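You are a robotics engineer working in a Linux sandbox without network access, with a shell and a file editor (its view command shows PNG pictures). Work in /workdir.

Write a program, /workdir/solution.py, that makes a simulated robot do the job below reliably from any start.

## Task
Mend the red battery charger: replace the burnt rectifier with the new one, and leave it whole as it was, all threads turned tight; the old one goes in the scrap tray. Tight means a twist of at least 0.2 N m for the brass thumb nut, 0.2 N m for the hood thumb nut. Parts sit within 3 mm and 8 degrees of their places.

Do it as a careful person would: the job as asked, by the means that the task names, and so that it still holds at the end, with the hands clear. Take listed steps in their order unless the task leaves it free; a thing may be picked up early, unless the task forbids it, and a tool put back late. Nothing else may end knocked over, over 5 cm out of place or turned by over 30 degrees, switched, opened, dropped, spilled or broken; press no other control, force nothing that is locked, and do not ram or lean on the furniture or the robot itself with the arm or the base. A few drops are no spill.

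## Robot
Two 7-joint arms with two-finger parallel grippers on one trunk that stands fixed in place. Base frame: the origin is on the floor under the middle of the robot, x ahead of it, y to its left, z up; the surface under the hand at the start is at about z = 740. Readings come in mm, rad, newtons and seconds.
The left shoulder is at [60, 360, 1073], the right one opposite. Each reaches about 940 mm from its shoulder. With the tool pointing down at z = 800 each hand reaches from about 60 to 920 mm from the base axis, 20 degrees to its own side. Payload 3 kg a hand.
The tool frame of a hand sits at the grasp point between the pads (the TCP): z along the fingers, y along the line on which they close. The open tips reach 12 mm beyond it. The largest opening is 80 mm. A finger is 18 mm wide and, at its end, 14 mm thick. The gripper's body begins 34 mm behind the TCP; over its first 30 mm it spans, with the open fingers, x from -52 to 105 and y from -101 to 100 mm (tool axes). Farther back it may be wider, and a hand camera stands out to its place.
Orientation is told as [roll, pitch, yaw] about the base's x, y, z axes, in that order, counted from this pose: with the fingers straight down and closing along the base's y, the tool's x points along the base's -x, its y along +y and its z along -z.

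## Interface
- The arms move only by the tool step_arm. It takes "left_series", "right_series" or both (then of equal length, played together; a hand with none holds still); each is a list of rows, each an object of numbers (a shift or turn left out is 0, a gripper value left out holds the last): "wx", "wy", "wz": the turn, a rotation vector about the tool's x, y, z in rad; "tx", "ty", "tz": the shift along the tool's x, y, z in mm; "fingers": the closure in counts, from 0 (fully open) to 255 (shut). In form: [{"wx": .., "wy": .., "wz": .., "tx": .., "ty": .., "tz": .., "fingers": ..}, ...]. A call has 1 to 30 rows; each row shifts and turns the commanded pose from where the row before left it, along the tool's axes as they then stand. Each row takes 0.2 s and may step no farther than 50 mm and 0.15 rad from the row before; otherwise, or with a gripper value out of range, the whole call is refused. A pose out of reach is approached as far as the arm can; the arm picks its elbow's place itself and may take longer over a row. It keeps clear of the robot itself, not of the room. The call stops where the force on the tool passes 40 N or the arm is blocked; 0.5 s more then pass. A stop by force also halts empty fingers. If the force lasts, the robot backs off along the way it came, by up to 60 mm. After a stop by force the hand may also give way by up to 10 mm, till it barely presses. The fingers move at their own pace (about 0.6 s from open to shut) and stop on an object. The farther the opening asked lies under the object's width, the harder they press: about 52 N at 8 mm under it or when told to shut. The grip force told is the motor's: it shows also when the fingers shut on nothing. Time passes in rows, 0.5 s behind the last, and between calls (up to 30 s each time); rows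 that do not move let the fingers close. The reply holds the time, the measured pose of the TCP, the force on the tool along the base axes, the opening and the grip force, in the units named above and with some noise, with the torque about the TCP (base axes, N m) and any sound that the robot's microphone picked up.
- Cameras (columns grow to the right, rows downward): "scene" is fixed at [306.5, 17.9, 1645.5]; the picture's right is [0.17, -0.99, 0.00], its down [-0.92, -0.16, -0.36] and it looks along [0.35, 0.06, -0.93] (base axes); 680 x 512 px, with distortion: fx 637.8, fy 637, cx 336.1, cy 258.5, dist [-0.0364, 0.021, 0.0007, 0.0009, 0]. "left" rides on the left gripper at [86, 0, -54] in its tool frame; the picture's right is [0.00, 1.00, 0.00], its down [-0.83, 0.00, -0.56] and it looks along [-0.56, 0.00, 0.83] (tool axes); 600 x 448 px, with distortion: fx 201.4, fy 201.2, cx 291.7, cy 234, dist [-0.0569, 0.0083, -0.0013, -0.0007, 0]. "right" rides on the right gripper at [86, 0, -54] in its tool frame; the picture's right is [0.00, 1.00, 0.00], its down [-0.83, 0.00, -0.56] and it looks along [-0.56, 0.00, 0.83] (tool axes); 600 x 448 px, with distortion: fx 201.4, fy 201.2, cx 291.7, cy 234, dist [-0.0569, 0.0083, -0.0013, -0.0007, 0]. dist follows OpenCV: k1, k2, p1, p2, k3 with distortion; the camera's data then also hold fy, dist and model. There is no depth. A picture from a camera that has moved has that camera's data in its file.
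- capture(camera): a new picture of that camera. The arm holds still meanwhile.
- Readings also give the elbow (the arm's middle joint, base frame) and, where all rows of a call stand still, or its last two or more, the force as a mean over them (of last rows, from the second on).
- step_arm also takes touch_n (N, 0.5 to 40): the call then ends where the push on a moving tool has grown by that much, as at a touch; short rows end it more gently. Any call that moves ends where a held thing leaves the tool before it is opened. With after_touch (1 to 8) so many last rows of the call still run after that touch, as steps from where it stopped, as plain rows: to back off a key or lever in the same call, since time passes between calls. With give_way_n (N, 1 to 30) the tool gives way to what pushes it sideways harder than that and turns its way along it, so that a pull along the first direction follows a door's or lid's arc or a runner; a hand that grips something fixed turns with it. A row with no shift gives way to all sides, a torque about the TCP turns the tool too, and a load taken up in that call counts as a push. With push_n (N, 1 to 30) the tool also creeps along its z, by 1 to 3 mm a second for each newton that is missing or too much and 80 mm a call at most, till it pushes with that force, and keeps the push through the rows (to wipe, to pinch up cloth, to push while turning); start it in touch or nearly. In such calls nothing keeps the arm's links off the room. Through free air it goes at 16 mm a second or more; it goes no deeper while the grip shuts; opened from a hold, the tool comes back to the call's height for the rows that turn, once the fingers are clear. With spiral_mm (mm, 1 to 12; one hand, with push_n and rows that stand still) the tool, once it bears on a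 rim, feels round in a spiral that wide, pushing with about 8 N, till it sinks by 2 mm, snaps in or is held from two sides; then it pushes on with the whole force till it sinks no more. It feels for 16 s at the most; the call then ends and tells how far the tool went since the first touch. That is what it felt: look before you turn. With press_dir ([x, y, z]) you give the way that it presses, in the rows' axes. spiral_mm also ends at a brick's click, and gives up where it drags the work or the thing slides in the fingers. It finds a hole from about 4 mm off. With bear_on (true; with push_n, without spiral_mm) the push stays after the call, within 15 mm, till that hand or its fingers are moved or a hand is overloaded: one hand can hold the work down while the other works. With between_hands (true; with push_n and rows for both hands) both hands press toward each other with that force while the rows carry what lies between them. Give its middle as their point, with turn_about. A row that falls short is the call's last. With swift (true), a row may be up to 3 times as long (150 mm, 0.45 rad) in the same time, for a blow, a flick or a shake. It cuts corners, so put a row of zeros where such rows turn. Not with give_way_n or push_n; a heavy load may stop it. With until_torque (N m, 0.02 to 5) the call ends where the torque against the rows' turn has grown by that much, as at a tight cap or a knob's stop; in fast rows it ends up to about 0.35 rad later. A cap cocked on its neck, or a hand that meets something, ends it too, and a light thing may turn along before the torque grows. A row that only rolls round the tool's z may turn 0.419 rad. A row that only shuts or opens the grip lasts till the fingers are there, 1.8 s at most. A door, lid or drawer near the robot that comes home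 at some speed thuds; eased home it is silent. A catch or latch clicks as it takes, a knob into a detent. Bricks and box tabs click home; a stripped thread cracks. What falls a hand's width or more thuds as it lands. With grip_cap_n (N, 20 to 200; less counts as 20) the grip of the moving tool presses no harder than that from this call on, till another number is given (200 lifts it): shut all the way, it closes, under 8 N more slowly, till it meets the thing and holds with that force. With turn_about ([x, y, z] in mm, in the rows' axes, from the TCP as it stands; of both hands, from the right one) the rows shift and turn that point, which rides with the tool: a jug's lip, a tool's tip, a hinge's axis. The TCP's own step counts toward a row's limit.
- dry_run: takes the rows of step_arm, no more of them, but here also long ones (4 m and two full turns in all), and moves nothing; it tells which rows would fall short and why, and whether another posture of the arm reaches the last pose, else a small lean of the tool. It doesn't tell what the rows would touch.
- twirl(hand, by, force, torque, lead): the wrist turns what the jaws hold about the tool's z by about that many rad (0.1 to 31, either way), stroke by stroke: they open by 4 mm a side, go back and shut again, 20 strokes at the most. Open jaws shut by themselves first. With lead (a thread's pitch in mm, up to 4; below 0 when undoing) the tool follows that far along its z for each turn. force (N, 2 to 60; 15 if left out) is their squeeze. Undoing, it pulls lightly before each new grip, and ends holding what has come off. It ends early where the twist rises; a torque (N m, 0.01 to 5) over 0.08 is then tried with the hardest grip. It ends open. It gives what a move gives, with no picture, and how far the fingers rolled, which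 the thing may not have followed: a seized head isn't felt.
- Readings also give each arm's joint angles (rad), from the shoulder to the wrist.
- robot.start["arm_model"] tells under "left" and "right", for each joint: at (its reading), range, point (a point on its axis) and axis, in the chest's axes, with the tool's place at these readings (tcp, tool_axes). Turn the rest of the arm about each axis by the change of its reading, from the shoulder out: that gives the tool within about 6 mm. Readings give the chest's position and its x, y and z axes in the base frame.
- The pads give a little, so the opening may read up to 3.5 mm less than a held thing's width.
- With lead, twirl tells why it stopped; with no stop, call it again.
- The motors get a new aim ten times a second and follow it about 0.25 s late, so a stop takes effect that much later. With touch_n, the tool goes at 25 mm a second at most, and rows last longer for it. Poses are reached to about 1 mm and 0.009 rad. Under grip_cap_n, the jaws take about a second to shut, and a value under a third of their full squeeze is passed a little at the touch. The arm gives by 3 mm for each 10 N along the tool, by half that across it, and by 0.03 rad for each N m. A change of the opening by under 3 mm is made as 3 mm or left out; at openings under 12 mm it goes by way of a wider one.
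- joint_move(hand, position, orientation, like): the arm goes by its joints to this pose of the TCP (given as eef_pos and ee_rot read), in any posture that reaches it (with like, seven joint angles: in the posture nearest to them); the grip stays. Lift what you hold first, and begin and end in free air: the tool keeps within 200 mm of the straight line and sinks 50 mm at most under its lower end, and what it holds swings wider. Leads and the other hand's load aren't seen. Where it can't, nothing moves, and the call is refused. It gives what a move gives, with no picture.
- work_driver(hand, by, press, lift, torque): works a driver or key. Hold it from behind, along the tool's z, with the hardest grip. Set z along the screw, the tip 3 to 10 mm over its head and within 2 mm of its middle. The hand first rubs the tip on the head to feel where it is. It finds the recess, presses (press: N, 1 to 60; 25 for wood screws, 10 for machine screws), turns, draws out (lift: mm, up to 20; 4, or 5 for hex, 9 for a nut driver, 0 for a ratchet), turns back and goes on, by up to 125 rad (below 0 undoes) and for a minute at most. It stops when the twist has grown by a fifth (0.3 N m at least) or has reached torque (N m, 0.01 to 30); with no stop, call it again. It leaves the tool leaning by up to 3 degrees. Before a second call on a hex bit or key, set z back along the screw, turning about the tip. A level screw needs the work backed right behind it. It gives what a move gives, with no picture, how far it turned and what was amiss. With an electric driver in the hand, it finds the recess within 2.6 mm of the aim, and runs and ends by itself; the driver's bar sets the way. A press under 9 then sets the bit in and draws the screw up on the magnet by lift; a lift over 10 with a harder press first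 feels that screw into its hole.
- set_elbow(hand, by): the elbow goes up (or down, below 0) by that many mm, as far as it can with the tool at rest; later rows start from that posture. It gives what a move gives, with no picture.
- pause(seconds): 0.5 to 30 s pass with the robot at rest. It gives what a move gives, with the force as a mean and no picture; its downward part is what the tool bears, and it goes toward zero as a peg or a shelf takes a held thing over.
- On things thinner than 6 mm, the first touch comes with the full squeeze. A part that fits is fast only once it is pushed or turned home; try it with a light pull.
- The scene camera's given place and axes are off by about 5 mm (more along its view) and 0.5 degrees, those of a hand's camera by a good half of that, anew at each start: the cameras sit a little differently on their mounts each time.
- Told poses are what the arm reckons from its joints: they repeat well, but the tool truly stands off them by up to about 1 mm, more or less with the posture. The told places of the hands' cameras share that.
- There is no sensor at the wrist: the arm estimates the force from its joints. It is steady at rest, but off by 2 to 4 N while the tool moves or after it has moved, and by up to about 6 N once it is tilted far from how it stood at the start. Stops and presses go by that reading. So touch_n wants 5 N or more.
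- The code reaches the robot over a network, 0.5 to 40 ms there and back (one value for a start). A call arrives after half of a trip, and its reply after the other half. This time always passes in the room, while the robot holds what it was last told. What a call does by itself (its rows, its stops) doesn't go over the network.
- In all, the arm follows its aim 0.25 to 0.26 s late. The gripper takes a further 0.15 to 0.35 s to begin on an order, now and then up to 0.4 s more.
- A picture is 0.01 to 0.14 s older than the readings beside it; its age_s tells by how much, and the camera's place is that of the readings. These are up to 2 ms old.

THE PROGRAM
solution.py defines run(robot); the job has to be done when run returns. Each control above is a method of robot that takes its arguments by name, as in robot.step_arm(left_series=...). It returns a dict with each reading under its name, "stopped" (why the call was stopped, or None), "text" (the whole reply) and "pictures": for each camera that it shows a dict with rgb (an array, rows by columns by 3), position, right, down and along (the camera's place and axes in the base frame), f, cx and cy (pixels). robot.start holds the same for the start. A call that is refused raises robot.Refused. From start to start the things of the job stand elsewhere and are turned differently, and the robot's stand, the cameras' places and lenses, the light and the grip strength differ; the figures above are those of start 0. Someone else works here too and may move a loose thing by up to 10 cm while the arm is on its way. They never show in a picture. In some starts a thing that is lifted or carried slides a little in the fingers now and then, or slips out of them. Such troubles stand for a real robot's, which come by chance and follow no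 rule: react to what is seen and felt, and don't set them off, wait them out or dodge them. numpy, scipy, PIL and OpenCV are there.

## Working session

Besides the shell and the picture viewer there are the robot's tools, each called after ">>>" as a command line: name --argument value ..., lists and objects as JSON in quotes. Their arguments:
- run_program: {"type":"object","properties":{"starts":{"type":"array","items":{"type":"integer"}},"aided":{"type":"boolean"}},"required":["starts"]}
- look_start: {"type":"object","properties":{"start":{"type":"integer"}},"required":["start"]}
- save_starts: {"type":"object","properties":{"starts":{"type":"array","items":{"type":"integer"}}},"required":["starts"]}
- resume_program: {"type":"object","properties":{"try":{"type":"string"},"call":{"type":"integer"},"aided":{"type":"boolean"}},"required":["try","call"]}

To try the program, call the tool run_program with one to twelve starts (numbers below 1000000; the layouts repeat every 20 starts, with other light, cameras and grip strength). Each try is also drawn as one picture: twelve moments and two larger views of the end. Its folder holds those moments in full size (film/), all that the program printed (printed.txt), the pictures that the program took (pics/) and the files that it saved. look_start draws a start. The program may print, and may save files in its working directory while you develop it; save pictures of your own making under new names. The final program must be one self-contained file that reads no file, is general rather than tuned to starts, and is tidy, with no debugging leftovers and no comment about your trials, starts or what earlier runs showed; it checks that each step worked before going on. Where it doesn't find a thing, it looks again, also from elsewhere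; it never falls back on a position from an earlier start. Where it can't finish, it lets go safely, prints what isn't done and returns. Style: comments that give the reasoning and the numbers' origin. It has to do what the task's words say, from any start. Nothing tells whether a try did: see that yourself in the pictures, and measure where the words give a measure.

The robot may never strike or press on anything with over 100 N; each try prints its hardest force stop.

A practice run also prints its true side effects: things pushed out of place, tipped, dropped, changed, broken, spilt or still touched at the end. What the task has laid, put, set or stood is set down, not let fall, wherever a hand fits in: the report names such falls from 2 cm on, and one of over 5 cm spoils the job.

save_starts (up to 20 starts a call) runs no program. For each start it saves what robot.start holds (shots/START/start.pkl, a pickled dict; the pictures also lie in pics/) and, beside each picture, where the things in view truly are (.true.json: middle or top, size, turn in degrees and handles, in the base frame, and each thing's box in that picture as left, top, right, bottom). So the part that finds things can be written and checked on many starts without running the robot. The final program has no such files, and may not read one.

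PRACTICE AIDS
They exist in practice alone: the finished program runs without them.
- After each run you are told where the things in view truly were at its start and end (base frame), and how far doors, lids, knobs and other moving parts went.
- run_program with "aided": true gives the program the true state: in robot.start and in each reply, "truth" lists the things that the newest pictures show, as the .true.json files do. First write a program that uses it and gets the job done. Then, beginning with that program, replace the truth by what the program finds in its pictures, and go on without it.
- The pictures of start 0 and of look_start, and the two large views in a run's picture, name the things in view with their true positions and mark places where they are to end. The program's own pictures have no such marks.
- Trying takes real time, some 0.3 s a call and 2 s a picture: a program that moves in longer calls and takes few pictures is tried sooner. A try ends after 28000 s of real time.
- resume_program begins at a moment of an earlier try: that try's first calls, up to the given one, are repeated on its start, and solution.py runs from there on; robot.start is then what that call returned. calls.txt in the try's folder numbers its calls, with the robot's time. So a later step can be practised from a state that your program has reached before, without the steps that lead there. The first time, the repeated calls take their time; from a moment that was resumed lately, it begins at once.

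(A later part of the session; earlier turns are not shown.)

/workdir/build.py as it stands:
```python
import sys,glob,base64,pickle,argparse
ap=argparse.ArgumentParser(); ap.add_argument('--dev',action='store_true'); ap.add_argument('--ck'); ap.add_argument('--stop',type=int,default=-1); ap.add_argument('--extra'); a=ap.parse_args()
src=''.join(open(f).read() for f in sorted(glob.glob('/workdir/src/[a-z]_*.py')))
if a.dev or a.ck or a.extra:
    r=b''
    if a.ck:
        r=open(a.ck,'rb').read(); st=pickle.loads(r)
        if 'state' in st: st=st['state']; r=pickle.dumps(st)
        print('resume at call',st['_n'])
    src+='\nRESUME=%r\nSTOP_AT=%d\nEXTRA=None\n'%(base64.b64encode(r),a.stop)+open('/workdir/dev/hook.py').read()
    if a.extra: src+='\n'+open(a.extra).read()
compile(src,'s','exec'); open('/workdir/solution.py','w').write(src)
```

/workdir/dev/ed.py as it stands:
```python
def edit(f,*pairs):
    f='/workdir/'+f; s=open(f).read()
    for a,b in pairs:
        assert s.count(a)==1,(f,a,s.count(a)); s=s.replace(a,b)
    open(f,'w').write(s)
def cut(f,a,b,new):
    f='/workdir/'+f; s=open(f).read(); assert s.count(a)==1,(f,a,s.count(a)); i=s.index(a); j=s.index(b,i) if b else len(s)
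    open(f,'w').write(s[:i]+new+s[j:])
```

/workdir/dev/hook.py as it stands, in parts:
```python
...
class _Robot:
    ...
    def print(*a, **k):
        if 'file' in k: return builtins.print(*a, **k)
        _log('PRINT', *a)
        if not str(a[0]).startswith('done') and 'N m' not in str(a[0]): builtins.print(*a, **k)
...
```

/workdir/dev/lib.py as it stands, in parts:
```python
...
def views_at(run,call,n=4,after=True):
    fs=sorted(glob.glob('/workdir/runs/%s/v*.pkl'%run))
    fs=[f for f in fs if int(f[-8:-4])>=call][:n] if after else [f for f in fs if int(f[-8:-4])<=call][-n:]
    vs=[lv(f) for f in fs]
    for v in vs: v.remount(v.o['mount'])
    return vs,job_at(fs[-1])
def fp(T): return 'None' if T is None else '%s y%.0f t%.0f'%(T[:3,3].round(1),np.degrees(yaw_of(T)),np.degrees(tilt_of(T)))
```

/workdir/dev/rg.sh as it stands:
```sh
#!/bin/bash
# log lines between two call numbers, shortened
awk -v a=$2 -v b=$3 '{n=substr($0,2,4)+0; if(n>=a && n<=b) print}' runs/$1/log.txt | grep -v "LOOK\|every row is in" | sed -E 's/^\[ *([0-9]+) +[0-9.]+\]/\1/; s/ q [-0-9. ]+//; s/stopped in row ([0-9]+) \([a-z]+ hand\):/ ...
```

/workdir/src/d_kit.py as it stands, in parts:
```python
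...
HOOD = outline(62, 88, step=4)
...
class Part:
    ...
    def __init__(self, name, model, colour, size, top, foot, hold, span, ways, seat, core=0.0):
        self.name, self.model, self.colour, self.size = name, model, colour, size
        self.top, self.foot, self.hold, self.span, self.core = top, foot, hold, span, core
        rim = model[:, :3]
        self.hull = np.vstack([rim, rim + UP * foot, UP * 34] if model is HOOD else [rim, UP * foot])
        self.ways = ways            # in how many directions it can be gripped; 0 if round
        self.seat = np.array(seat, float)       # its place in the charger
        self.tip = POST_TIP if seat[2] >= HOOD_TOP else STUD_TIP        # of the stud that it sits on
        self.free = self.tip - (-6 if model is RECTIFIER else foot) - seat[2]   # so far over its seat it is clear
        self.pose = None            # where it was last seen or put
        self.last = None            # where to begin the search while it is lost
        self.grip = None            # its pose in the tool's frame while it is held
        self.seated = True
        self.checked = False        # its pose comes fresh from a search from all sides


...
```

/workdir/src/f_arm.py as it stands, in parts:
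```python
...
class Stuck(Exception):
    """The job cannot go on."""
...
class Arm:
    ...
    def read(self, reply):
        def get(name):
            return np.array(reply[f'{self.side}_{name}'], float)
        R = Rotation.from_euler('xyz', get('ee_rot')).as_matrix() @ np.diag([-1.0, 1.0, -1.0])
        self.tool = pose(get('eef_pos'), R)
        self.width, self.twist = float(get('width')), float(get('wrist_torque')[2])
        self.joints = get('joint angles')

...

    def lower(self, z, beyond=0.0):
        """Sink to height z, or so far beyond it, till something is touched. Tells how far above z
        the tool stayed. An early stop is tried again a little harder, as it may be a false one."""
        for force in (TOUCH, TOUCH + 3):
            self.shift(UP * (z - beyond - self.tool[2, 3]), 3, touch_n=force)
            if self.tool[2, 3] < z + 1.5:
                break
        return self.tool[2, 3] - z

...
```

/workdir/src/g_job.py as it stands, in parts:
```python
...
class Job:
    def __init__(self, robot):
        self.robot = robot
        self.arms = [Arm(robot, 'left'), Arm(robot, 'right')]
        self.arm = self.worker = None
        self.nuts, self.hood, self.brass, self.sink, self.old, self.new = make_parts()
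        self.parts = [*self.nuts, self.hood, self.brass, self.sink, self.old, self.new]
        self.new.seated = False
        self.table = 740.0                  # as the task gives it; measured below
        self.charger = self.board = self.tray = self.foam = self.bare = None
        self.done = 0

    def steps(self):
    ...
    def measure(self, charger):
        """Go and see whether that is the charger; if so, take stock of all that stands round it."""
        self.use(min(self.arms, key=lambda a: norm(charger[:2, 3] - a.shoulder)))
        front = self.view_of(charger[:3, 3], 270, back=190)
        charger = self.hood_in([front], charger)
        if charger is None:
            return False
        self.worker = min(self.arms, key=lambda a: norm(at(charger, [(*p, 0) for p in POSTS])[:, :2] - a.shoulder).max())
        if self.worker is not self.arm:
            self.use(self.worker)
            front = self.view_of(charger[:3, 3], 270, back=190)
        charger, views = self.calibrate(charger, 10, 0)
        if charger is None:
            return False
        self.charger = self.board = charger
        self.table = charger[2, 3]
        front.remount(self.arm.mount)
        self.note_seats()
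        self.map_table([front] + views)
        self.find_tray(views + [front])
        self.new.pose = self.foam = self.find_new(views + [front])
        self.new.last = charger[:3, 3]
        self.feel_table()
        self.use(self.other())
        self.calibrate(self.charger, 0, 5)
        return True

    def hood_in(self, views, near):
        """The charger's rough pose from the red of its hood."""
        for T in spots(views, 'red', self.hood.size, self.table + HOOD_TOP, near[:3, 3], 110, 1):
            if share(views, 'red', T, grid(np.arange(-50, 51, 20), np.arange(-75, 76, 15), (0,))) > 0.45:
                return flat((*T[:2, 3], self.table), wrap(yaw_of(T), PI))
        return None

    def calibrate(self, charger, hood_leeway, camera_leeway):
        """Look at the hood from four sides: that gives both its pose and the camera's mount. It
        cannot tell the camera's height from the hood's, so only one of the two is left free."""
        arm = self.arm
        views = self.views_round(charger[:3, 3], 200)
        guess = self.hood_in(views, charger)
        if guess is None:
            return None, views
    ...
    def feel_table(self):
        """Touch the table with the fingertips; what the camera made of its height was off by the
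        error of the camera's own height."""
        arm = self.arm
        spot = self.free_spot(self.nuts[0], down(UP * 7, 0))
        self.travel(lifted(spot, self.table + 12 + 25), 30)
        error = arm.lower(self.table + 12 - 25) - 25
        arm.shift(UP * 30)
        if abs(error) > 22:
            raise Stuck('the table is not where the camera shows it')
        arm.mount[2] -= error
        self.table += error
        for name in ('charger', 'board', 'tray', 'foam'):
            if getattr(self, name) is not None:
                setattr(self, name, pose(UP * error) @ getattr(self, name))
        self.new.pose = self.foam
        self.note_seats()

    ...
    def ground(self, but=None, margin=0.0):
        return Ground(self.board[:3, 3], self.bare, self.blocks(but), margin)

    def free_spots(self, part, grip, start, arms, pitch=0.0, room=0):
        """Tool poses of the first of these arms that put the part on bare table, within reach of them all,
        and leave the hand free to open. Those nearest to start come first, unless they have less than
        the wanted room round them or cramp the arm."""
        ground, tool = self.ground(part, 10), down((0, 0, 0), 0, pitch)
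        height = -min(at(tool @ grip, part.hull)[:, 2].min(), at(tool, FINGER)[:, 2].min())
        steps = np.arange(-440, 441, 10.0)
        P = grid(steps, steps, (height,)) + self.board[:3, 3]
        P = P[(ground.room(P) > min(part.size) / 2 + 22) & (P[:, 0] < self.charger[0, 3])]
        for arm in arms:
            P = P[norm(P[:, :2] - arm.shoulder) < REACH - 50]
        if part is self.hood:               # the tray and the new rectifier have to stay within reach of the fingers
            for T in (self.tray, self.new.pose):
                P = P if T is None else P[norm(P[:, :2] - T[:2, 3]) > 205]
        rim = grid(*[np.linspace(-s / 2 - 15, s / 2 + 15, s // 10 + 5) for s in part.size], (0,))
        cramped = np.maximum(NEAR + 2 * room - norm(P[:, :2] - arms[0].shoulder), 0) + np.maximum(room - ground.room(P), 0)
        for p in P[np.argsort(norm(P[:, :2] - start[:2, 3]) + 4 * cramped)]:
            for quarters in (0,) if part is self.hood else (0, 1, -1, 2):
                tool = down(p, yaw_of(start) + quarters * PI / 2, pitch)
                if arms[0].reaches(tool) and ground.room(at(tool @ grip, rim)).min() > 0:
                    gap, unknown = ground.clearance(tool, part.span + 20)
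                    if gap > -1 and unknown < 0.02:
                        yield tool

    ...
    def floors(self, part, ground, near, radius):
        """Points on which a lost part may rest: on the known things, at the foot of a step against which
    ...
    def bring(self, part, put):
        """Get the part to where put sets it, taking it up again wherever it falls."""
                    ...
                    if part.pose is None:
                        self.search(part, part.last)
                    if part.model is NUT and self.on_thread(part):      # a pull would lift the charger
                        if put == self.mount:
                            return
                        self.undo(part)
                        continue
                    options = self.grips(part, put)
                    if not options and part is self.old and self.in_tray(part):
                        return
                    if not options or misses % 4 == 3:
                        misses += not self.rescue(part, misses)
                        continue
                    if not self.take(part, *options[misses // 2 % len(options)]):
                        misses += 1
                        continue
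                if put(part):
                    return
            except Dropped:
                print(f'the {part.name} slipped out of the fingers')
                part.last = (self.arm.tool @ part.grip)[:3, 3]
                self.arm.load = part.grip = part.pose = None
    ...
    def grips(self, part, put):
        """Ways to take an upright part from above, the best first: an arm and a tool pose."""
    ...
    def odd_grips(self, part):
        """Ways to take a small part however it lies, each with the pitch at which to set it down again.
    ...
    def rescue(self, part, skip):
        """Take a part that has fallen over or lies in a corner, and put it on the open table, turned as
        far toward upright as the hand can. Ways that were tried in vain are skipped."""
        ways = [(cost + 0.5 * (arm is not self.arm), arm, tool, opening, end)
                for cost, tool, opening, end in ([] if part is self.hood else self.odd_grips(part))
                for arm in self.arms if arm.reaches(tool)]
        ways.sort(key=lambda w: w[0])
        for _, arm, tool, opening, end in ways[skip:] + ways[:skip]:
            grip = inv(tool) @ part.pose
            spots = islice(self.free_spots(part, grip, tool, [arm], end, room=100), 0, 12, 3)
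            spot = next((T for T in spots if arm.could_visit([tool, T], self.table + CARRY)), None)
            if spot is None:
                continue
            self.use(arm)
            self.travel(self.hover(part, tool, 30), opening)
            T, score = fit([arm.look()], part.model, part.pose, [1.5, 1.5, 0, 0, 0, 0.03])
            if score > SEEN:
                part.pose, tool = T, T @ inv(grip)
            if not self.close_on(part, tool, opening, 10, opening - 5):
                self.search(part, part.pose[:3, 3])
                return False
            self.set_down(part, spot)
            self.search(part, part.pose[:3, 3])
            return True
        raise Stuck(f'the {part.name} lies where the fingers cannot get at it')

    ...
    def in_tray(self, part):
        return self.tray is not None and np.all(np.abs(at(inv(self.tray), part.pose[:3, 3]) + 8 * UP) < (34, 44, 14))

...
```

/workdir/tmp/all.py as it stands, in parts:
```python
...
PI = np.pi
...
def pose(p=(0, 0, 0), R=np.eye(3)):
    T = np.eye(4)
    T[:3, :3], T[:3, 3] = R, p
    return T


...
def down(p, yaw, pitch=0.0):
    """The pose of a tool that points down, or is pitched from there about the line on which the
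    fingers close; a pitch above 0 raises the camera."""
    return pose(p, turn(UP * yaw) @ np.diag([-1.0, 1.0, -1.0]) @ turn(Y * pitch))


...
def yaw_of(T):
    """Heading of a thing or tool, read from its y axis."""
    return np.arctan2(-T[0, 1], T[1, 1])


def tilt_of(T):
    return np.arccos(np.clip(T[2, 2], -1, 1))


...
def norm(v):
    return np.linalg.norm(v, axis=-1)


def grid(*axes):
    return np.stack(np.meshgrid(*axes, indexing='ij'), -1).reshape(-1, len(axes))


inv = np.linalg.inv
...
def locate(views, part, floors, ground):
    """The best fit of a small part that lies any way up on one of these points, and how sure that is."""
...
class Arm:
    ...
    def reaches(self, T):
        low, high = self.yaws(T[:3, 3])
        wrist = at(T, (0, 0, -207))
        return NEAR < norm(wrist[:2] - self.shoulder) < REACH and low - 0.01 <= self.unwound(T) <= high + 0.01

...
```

```bash
cd /workdir && for r in 026_start74 026_start66 026_start63 026_start70; do grep -B5 "< feel_table" runs/$r/log.txt | cut -c1-150 | sed -E 's/ q [-0-9. ]+//'; grep -B5 "< feel_table" runs/$r/log.txt | grep -o "STOP.*" | cut -c1-200; echo; done; grep -h "< feel_table" runs/02[456]*/log.txt | grep -o "table 7[0-9.]*" | sort | uniq -c | tr '\n' ' '
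```

```text
[  17   20.8]    . l 4  [462.4, 70.9, 879.2] [-0.002, -0.005, -0.55] F [0.8, 1.5, 0.2] Tz -0.02 w 30.3
[  18   23.7]    . l 12  [463.1, 70.5, 767.5] [-0.003, -0.002, -0.55] F [-1.1, 0.1, 0.7] Tz -0.07 w 30.3
[  19   25.5]    . l 17 {'touch_n': 6} [462.4, 70.2, 752.4] [-0.002, -0.002, -0.552] F [-0.5, 0.8, -0.3] Tz 0.08 w 30.3
[  20   26.6]    . l 12 {'touch_n': 9} [462.5, 70.3, 752.2] [-0.002, -0.002, -0.55] F [0.0, 0.3, 1.1] Tz 0.09 w 30.3
[  21   27.3]    . l 1  [462.1, 69.9, 781.9] [-0.003, -0.004, -0.551] F [-0.8, 0.9, -1.1] Tz -0.04 w 30.3
[  21   27.3] < feel_table = None table 740.2 mount [  4.7  -1.9 -10.1   3.2  -3.5   0.5]
STOP stopped in row 7 (left hand): the force on the tool passed its limit at 40 N (the readings are from after the  
STOP stopped in row 3 (left hand): the force on the tool changed by as much as was asked; the commanded pose now li 

[  17   19.9]    . l 4  [463.1, 69.4, 887.2] [0.002, -0.003, -0.566] F [0.1, -0.9, 1.8] Tz -0.08 w 30.3
[  18   22.9]    . l 12  [463.5, 69.1, 773.9] [0.0, -0.002, -0.566] F [-0.9, -0.8, 3.0] Tz 0.08 w 30.3
[  19   25.4]    . l 17 {'touch_n': 6} [463.7, 69.0, 752.5] [0.0, -0.002, -0.566] F [0.3, -1.1, 2.7] Tz 0.03 w 30.3
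[  20   26.4]    . l 10 {'touch_n': 9} [463.6, 69.0, 752.5] [0.0, -0.002, -0.566] F [0.2, -0.7, 3.6] Tz 0.01 w 30.3
[  21   27.1]    . l 1  [463.2, 69.1, 782.0] [0.002, -0.002, -0.567] F [0.7, -0.9, 0.1] Tz -0.06 w 30.3
[  21   27.1] < feel_table = None table 740.5 mount [ 2.9  0.8 -3.4 -5.9 -1.2 -0.2]
STOP stopped in row 10 (left hand): the force on the tool changed by as much as was asked; the commanded pose now l 
STOP stopped in row 3 (left hand): the force on the tool changed by as much as was asked; the commanded pose now li 

[  17   20.2]    . l 4  [463.7, 69.6, 884.8] [0.0, 0.0, -0.557] F [1.7, 0.6, 1.0] Tz -0.1 w 29.6
[  18   23.1]    . l 12  [464.1, 69.1, 772.0] [-0.002, 0.002, -0.557] F [0.3, -0.6, -0.2] Tz -0.08 w 29.6
[  19   25.4]    . l 17 {'touch_n': 6} [464.2, 69.1, 753.1] [0.0, 0.002, -0.557] F [1.0, 0.1, 0.2] Tz 0.09 w 29.6
[  20   26.4]    . l 11 {'touch_n': 9} [464.2, 69.1, 753.1] [0.0, 0.002, -0.557] F [1.7, -0.1, -0.2] Tz 0.05 w 29.6
[  21   27.2]    . l 1  [463.4, 69.9, 782.3] [0.0, 0.002, -0.557] F [0.9, 0.0, 0.0] Tz -0.26 w 29.6
[  21   27.2] < feel_table = None table 741.1 mount [-1.3 -0.4 -5.7 -2.6 -1.1  0.3]
STOP stopped in row 9 (left hand): the force on the tool changed by as much as was asked; the commanded pose now li 
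STOP stopped in row 3 (left hand): the force on the tool changed by as much as was asked; the commanded pose now li 

[  20   30.3]    . r 4  [462.1, -30.7, 887.0] [-0.002, -0.007, 0.698] F [-0.5, -1.4, 0.9] Tz -0.03 w 30.5
[  21   33.2]    . r 12  [461.8, -30.4, 774.2] [-0.002, -0.003, 0.7] F [0.2, -0.8, -0.2] Tz 0.19 w 30.5
[  22   35.6]    . r 17 {'touch_n': 6} [462.5, -30.9, 751.5] [0.0, -0.003, 0.7] F [0.5, 0.2, 0.3] Tz 0.16 w 30.5
[  23   36.7]    . r 10 {'touch_n': 9} [462.5, -31.0, 751.5] [0.0, -0.003, 0.7] F [0.0, -1.0, 1.5] Tz 0.29 w 30.5
[  24   37.4]    . r 1  [462.2, -31.1, 781.4] [0.0, -0.005, 0.7] F [-0.2, -0.5, -0.2] Tz -0.11 w 30.5
[  24   37.4] < feel_table = None table 739.5 mount [ 0.5  2.2 -3.2 -1.8 -3.3 -0.5]
STOP stopped in row 9 (right hand): the force on the tool changed by as much as was asked; the commanded pose now l 
STOP stopped in row 3 (right hand): the force on the tool changed by as much as was asked; the commanded pose now l 

      1 table 739.5       1 table 739.9       2 table 740.0       4 table 740.1       8 table 740.2       3 table 740.3       3 table 740.4       4 table 740.5       5 table 740.6       2 table 740.8       1 table 741.1       1 table 741.2 
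```

```bash
cd /workdir && cat > tmp/e1.py <<'E'
exec(open('dev/ed.py').read())
edit('src/f_arm.py',
("def lower(self, z, beyond=0.0):","def lower(self, z, beyond=0.0, step=3):"),
("self.tool[2, 3]), 3, touch_n=force)","self.tool[2, 3]), step, touch_n=force)"))
edit('src/g_job.py',
("error = arm.lower(self.table + 12 - 25) - 25","error = arm.lower(self.table + 12 - 25, step=1.8) - 25      # slowly: neither of the two gives"),
("""        self.charger = self.board = self.tray = self.foam = self.bare = None
""","""        self.charger = self.board = self.tray = self.foam = self.bare = None
        self.hemmed = None                  # a fallen part for which room is being made
"""),
("""        rim = grid(*[np.linspace(-s / 2 - 15""","""        if self.hemmed:
            P = P[norm(P[:, :2] - self.hemmed.pose[:2, 3]) > part.berth + 20]
        rim = grid(*[np.linspace(-s / 2 - 15"""),
("""                    if not options and part is self.old and self.in_tray(part):
                        return
                    if not options or misses % 4 == 3:
                        misses += not self.rescue(part, misses)
                        continue
""","""                    if part is self.old and self.in_tray(part) and not (options or self.odd_grips(part)):
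                        return
                    if not options or misses % 4 == 3:
                        misses += not self.rescue(part, misses)
                        continue
"""),
("""            return True
        raise Stuck(f'the {part.name} lies where the fingers cannot get at it')
""","""            return True
        self.make_room(part)
        return True

    def make_room(self, part):
        \"\"\"Carry off a parked thing that may keep the hand from this part.\"\"\"
        near = [p for p in (self.hood, self.sink, self.brass, *self.nuts) if p is not part and not p.seated
                and p.pose is not None and norm(p.pose[:2, 3] - part.pose[:2, 3]) < p.berth]
        if self.hemmed or not near:
            raise Stuck(f'the {part.name} lies where the fingers cannot get at it')
        self.hemmed = part
        try:
            self.bring(near[0], self.park)
        finally:
            self.hemmed = None
"""))
edit('src/d_kit.py',
("""        self.seat = np.array(seat, float) ""","""        self.berth = 250 if model is HOOD else 70       # within this it can hinder a leaning hand
        self.seat = np.array(seat, float) """))
E
python tmp/e1.py && cat > tmp/t7.py <<'E'
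exec(open('dev/lib.py').read())
vs,job=views_at('026_start66',999,after=False)
nut=job.brass; g=job.ground(nut)
nut.pose,s=locate(vs,nut,job.floors(nut,g,np.array([499,4,747.]),10),g)
job.hemmed=nut
h=job.hood
for arm,tool in job.grips(h,job.park):
    grip=inv(tool)@h.pose
    print(arm.side,fp(tool),[fp(t) for t in islice(job.free_spots(h,grip,tool,[arm]),2)])
E
python tmp/t7.py; bash dev/rg.sh 026_start68 0 2000 170 | grep -A400 "INJECT heat" | grep -v "^[0-9]* \. \|find_charger" | head -90
```

```text
left [353.8  70.8 849.5] y-90 t180 ['[ 323.1 -200.6  849.5] y-90 t180', '[ 333.1 -210.6  849.5] y-90 t180']
right [353.8  70.8 849.5] y90 t180 ['[ 323.1 -200.6  849.5] y90 t180', '[ 333.1 -210.6  849.5] y90 t180']
```

```bash
cd /workdir && bash dev/rg.sh 026_start68 0 3000 170 | grep -v "^[0-9]* \. \|find_charger\|locate (None" | grep -n "rescue" | head; bash dev/rg.sh 026_start68 0 3000 150 | grep -v "^[0-9]* \. \|find_charger\|locate (None" | grep -B8 -A45 -m1 "rescue heat"
```

```text
118:274 > rescue heat sink 0
123:304 < rescue heat sink = True 
124:304 > rescue heat sink 0
130:332 < rescue heat sink = True 
131:332 > rescue heat sink 0
137:361 < rescue heat sink = True 
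138:361 > rescue heat sink 0
144:388 < rescue heat sink = True 
145:388 > rescue heat sink 0
151:416 < rescue heat sink = True 
244 > park heat sink
244 < free_spot heat sink = [562.8 259.9 761.4] y90.6 t180.0 
244 > set_down heat sink [562.8 259.9 761.4] y90.6 t180.0
247 PRINT the heat sink slipped out of the fingers
248 > search heat sink [644.1 170.4 878.7]
261 < locate ([551. 152.1 749.3] y178.1 t180.0, 0.74) views 4 3 s
272 , joint_move {'hand': 'left', 'position': [524.713349040697, 166.5351283010112, 980.5999999999998], 'orientation': [0.0, 0.0, 1.0494453385608697],
274 < locate ([551.2 152.3 750. ] y-1.8 t179.5, 0.61) views 4 1 s
274 > rescue heat sink 0
285 < close_on heat sink = True 
285 > set_down heat sink [452.8 -80.1 762.9] y-74.5 t150.0
292 > search heat sink [453.6 -80.1 750.3]
304 < locate ([453.5 -80.3 749.5] y-179.7 t180.0, 0.61) views 4 1 s
304 < rescue heat sink = True 
304 > rescue heat sink 0
312 < close_on heat sink = True 
312 > set_down heat sink [452.8 -80.1 762.2] y-74.5 t128.0
320 > search heat sink [450.4 -70.8 762.2]
332 < locate ([452.3 -72.2 761. ] y-164.9 t90.0, 0.62) views 4 1 s
332 truth heat sink [453.0, -72.0, 761.0] 105.0 90
332 < rescue heat sink = True 
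332 > rescue heat sink 0
343 < close_on heat sink = True 
343 > set_down heat sink [452.8 -80.1 763.6] y105.1 t170.0
349 > search heat sink [453.8 -78.7 762.1]
361 < locate ([451.6 -78.4 761. ] y-164.3 t90.0, 0.68) views 4 2 s
361 truth heat sink [452.0, -78.0, 761.0] 105.0 90
361 < rescue heat sink = True 
361 > rescue heat sink 0
369 < close_on heat sink = True 
369 > set_down heat sink [452.8 -80.1 763.4] y105.7 t152.0
376 > search heat sink [452.4 -79.3 761.2]
388 < locate ([453.4 -81.9 761. ] y106.8 t90.0, 0.58) views 4 1 s
388 truth heat sink [453.0, -82.0, 761.0] 196.0 90
388 < rescue heat sink = True 
388 > rescue heat sink 0
397 < close_on heat sink = True 
397 > set_down heat sink [452.8 -90.1 757.3] y-73.2 t128.0
404 > search heat sink [450.6 -84.9 753.7]
416 < locate ([450.3 -84.3 750.1] y0.6 t0.0, 0.73) views 4 1 s
416 truth heat sink [451.0, -84.0, 749.0] 214.0 0
416 < rescue heat sink = True 
416 > take heat sink left [450.3 -84.3 761.6] y-89.4 t180.0
420 < recognise heat sink = ([450.6 -84.3 750.1] y0.6 t0.0, 0.73) 
427 < close_on heat sink = True 
427 < take heat sink = True 
427 > park heat sink
427 < free_spot heat sink = [452.8 -80.1 761.7] y0.8 t180.0 
427 > set_down heat sink [452.8 -80.1 761.7] y0.8 t180.0
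435 < recognise heat sink = ([453.3 -79.8 750.1] y90.3 t0.0, 0.72) 
435 < confirm heat sink = True 
435 < park heat sink = True 
435 PRINT done: take off the heat sink
435 === STEP 10
```

```bash
cd /workdir && bash dev/rg.sh 026_start68 332 350 220 | cut -c1-220 | head -30; cat > tmp/t7.py <<'E'
exec(open('dev/lib.py').read())
for call,p in ((332,[452,-72,750.]),(361,[452,-78,750.])):
  vs,job=views_at('026_start68',call,after=False)
  nut=job.sink; g=job.ground(nut)
  nut.pose,s=locate(vs,nut,job.floors(nut,g,np.array(p),10),g)
  for q in job.parts: print(q.name,fp(q.pose))
  o=job.odd_grips(nut); print(len(o))
  for c,t,op,e in sorted(o,key=lambda o:o[0])[:10]:
    grip=inv(t)@nut.pose
    print('  ',round(c,1),fp(t),round(op),np.degrees(e).round(),[a.reaches(t) for a in job.arms],[len(list(islice(job.free_spots(nut,grip,t,[a],e,room=100),3))) for a in job.arms])
E
python tmp/t7.py
```

```text
332 < locate ([452.3 -72.2 761. ] y-164.9 t90.0, 0.62) views 4 1 s
332 truth heat sink [453.0, -72.0, 761.0] 105.0 90
332 < rescue heat sink = True 
332 > rescue heat sink 0
334 . l 4 [453.9, -71.5, 891.2] y1.836 F [-1.9, 0.2, 1.2] w 53.7
335 . l 7 [453.1, -72.0, 825.6] y1.838 F [-3.3, -0.9, -1.1] w 53.7
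337 . l 4 [453.2, -71.6, 799.1] y1.838 F [-3.1, 1.0, 1.4] w 53.7
338 . l 1 [452.3, -71.8, 799.5] y1.838 F [-2.6, 1.6, 1.3] w 53.7
339 . l 1 [452.2, -71.8, 799.5] y1.838 F [-2.6, 1.5, 1.3] w 53.7
340 . l 1 [452.0, -73.0, 799.2] y1.829 F [-2.1, 1.6, 1.2] w 53.7
341 . l 1 [452.2, -72.8, 799.3] y1.829 F [-2.0, 1.8, 1.2] w 53.7
342 . l 13 {'touch_n': 6} [451.9, -72.9, 762.5] y1.838 F [-1.2, 1.0, 0.0] w 53.7
343 . l 2 {'grip_cap_n': 25} [452.0, -72.9, 762.5] y1.838 F [-1.6, 1.4, 0.1] w 40.2
343 < close_on heat sink = True 
343 > set_down heat sink [452.8 -80.1 763.6] y105.1 t170.0
344 . l 7 {'grip_cap_n': 25} [452.3, -72.4, 802.1] y1.84 F [-2.0, 1.7, -0.4] w 40.2
345 . l 1 [453.7, -78.2, 802.0] y1.839 F [-1.8, 2.1, -1.2] w 40.2
346 . l 2 [453.0, -78.7, 787.6] y1.838 F [-0.9, 1.0, 0.5] w 40.2
347 . l 11 {'touch_n': 6} [454.0, -79.3, 762.5] y1.84 F [-2.4, 0.4, 1.9] w 40.2STOP r11 the force on the tool changed by as much as was asked 
348 . l 1 [454.0, -79.3, 762.5] y1.84 F [-2.2, 0.4, 1.7] w 52.2
349 . l 4 [453.3, -78.9, 807.2] y1.84 F [-3.8, 2.2, -1.0] w 52.2
349 > search heat sink [453.8 -78.7 762.1]
350 . l 4 [453.9, -78.1, 890.1] y1.84 F [-2.5, -0.7, -0.7] w 52.2
hood nut [563.4 188.5 747.6] y-33 t0
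hood nut [562.2  40.2 747.6] y55 t0
hood [453.7 120.9 820.6] y0 t0
brass nut [574.  -71.4 747.6] y17 t0
heat sink [452.3 -72.2 761. ] y-165 t90
burnt rectifier [723.2  84.  795.6] y0 t0
new rectifier [772.8 -64.6 767.6] y0 t0
135
   4.7 [452.4 -72.6 763. ] y105 t170 54 -10.0 [np.True_, np.True_] [3, 3]
   4.7 [452.4 -72.7 762.9] y-75 t165 54 15.0 [np.True_, np.False_] [3, 3]
   4.7 [452.3 -72.2 763. ] y105 t180 54 0.0 [np.True_, np.True_] [3, 3]
   4.7 [452.4 -72.9 762.9] y105 t160 54 -20.0 [np.True_, np.True_] [3, 3]
   4.8 [452.5 -73.1 762.8] y105 t152 54 -28.0 [np.True_, np.True_] [3, 3]
   4.8 [452.5 -73.2 762.8] y-75 t150 54 30.0 [np.True_, np.False_] [3, 3]
   4.8 [450.8 -72.6 766.8] y-165 t165 31 -28.0 [np.True_, np.True_] [3, 3]
   4.8 [452.6 -73.5 762.6] y-75 t140 54 40.0 [np.True_, np.False_] [3, 3]
   4.8 [452.1 -71.7 762.9] y105 t165 54 15.0 [np.True_, np.True_] [3, 3]
   4.9 [452.6 -73.6 762.4] y-75 t134 54 46.0 [np.True_, np.False_] [3, 3]
hood nut [563.4 188.5 747.6] y-33 t0
hood nut [562.2  40.2 747.6] y55 t0
hood [453.7 120.9 820.6] y0 t0
brass nut [574.  -71.4 747.6] y17 t0
heat sink [451.6 -78.4 761. ] y-164 t90
burnt rectifier [723.2  84.  795.6] y0 t0
new rectifier [772.8 -64.6 767.6] y0 t0
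158
   4.6 [451.6 -78.4 763. ] y-164 t180 31 -28.0 [np.True_, np.True_] [3, 3]
   4.7 [451.9 -78.3 763. ] y-164 t170 31 -28.0 [np.True_, np.True_] [3, 3]
   4.7 [451.7 -78.7 763. ] y106 t170 54 -10.0 [np.True_, np.True_] [3, 3]
   4.7 [451.1 -78.6 763. ] y-164 t165 31 -28.0 [np.True_, np.True_] [3, 3]
   4.7 [451.7 -78.9 763. ] y-74 t165 54 15.0 [np.True_, np.False_] [3, 3]
   4.7 [451.6 -78.4 763. ] y16 t180 31 -28.0 [np.True_, np.True_] [3, 3]
   4.7 [451.6 -78.4 763. ] y106 t180 54 0.0 [np.True_, np.True_] [3, 3]
   4.7 [452.4 -81.3 767. ] y-74 t180 54 0.0 [np.True_, np.False_] [3, 3]
   4.7 [451.8 -79.1 762.9] y106 t160 54 -20.0 [np.True_, np.True_] [3, 3]
   4.8 [451.9 -79.3 762.8] y106 t152 54 -28.0 [np.True_, np.True_] [3, 3]
```

```bash
cd /workdir && cat > tmp/e1.py <<'E'
exec(open('dev/ed.py').read())
edit('src/g_job.py',
("""            spots = islice(self.free_spots(part, grip, tool, [arm], end, room=100), 0, 12, 3)
""","""            # If this way leaves it on the same face, face it elsewhere: there may be room to lean there.
            same = tilt_of(down((0, 0, 0), 0, end) @ grip) > max(tilt_of(part.pose) - PI / 4, PI / 4)
            start = down(tool[:3, 3], yaw_of(tool) + same * PI / 2)
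            spots = islice(self.free_spots(part, grip, start, [arm], end, room=100), 0, 12, 3)
"""))
E
python tmp/e1.py && python build.py --dev
```

```text
(no output)
```

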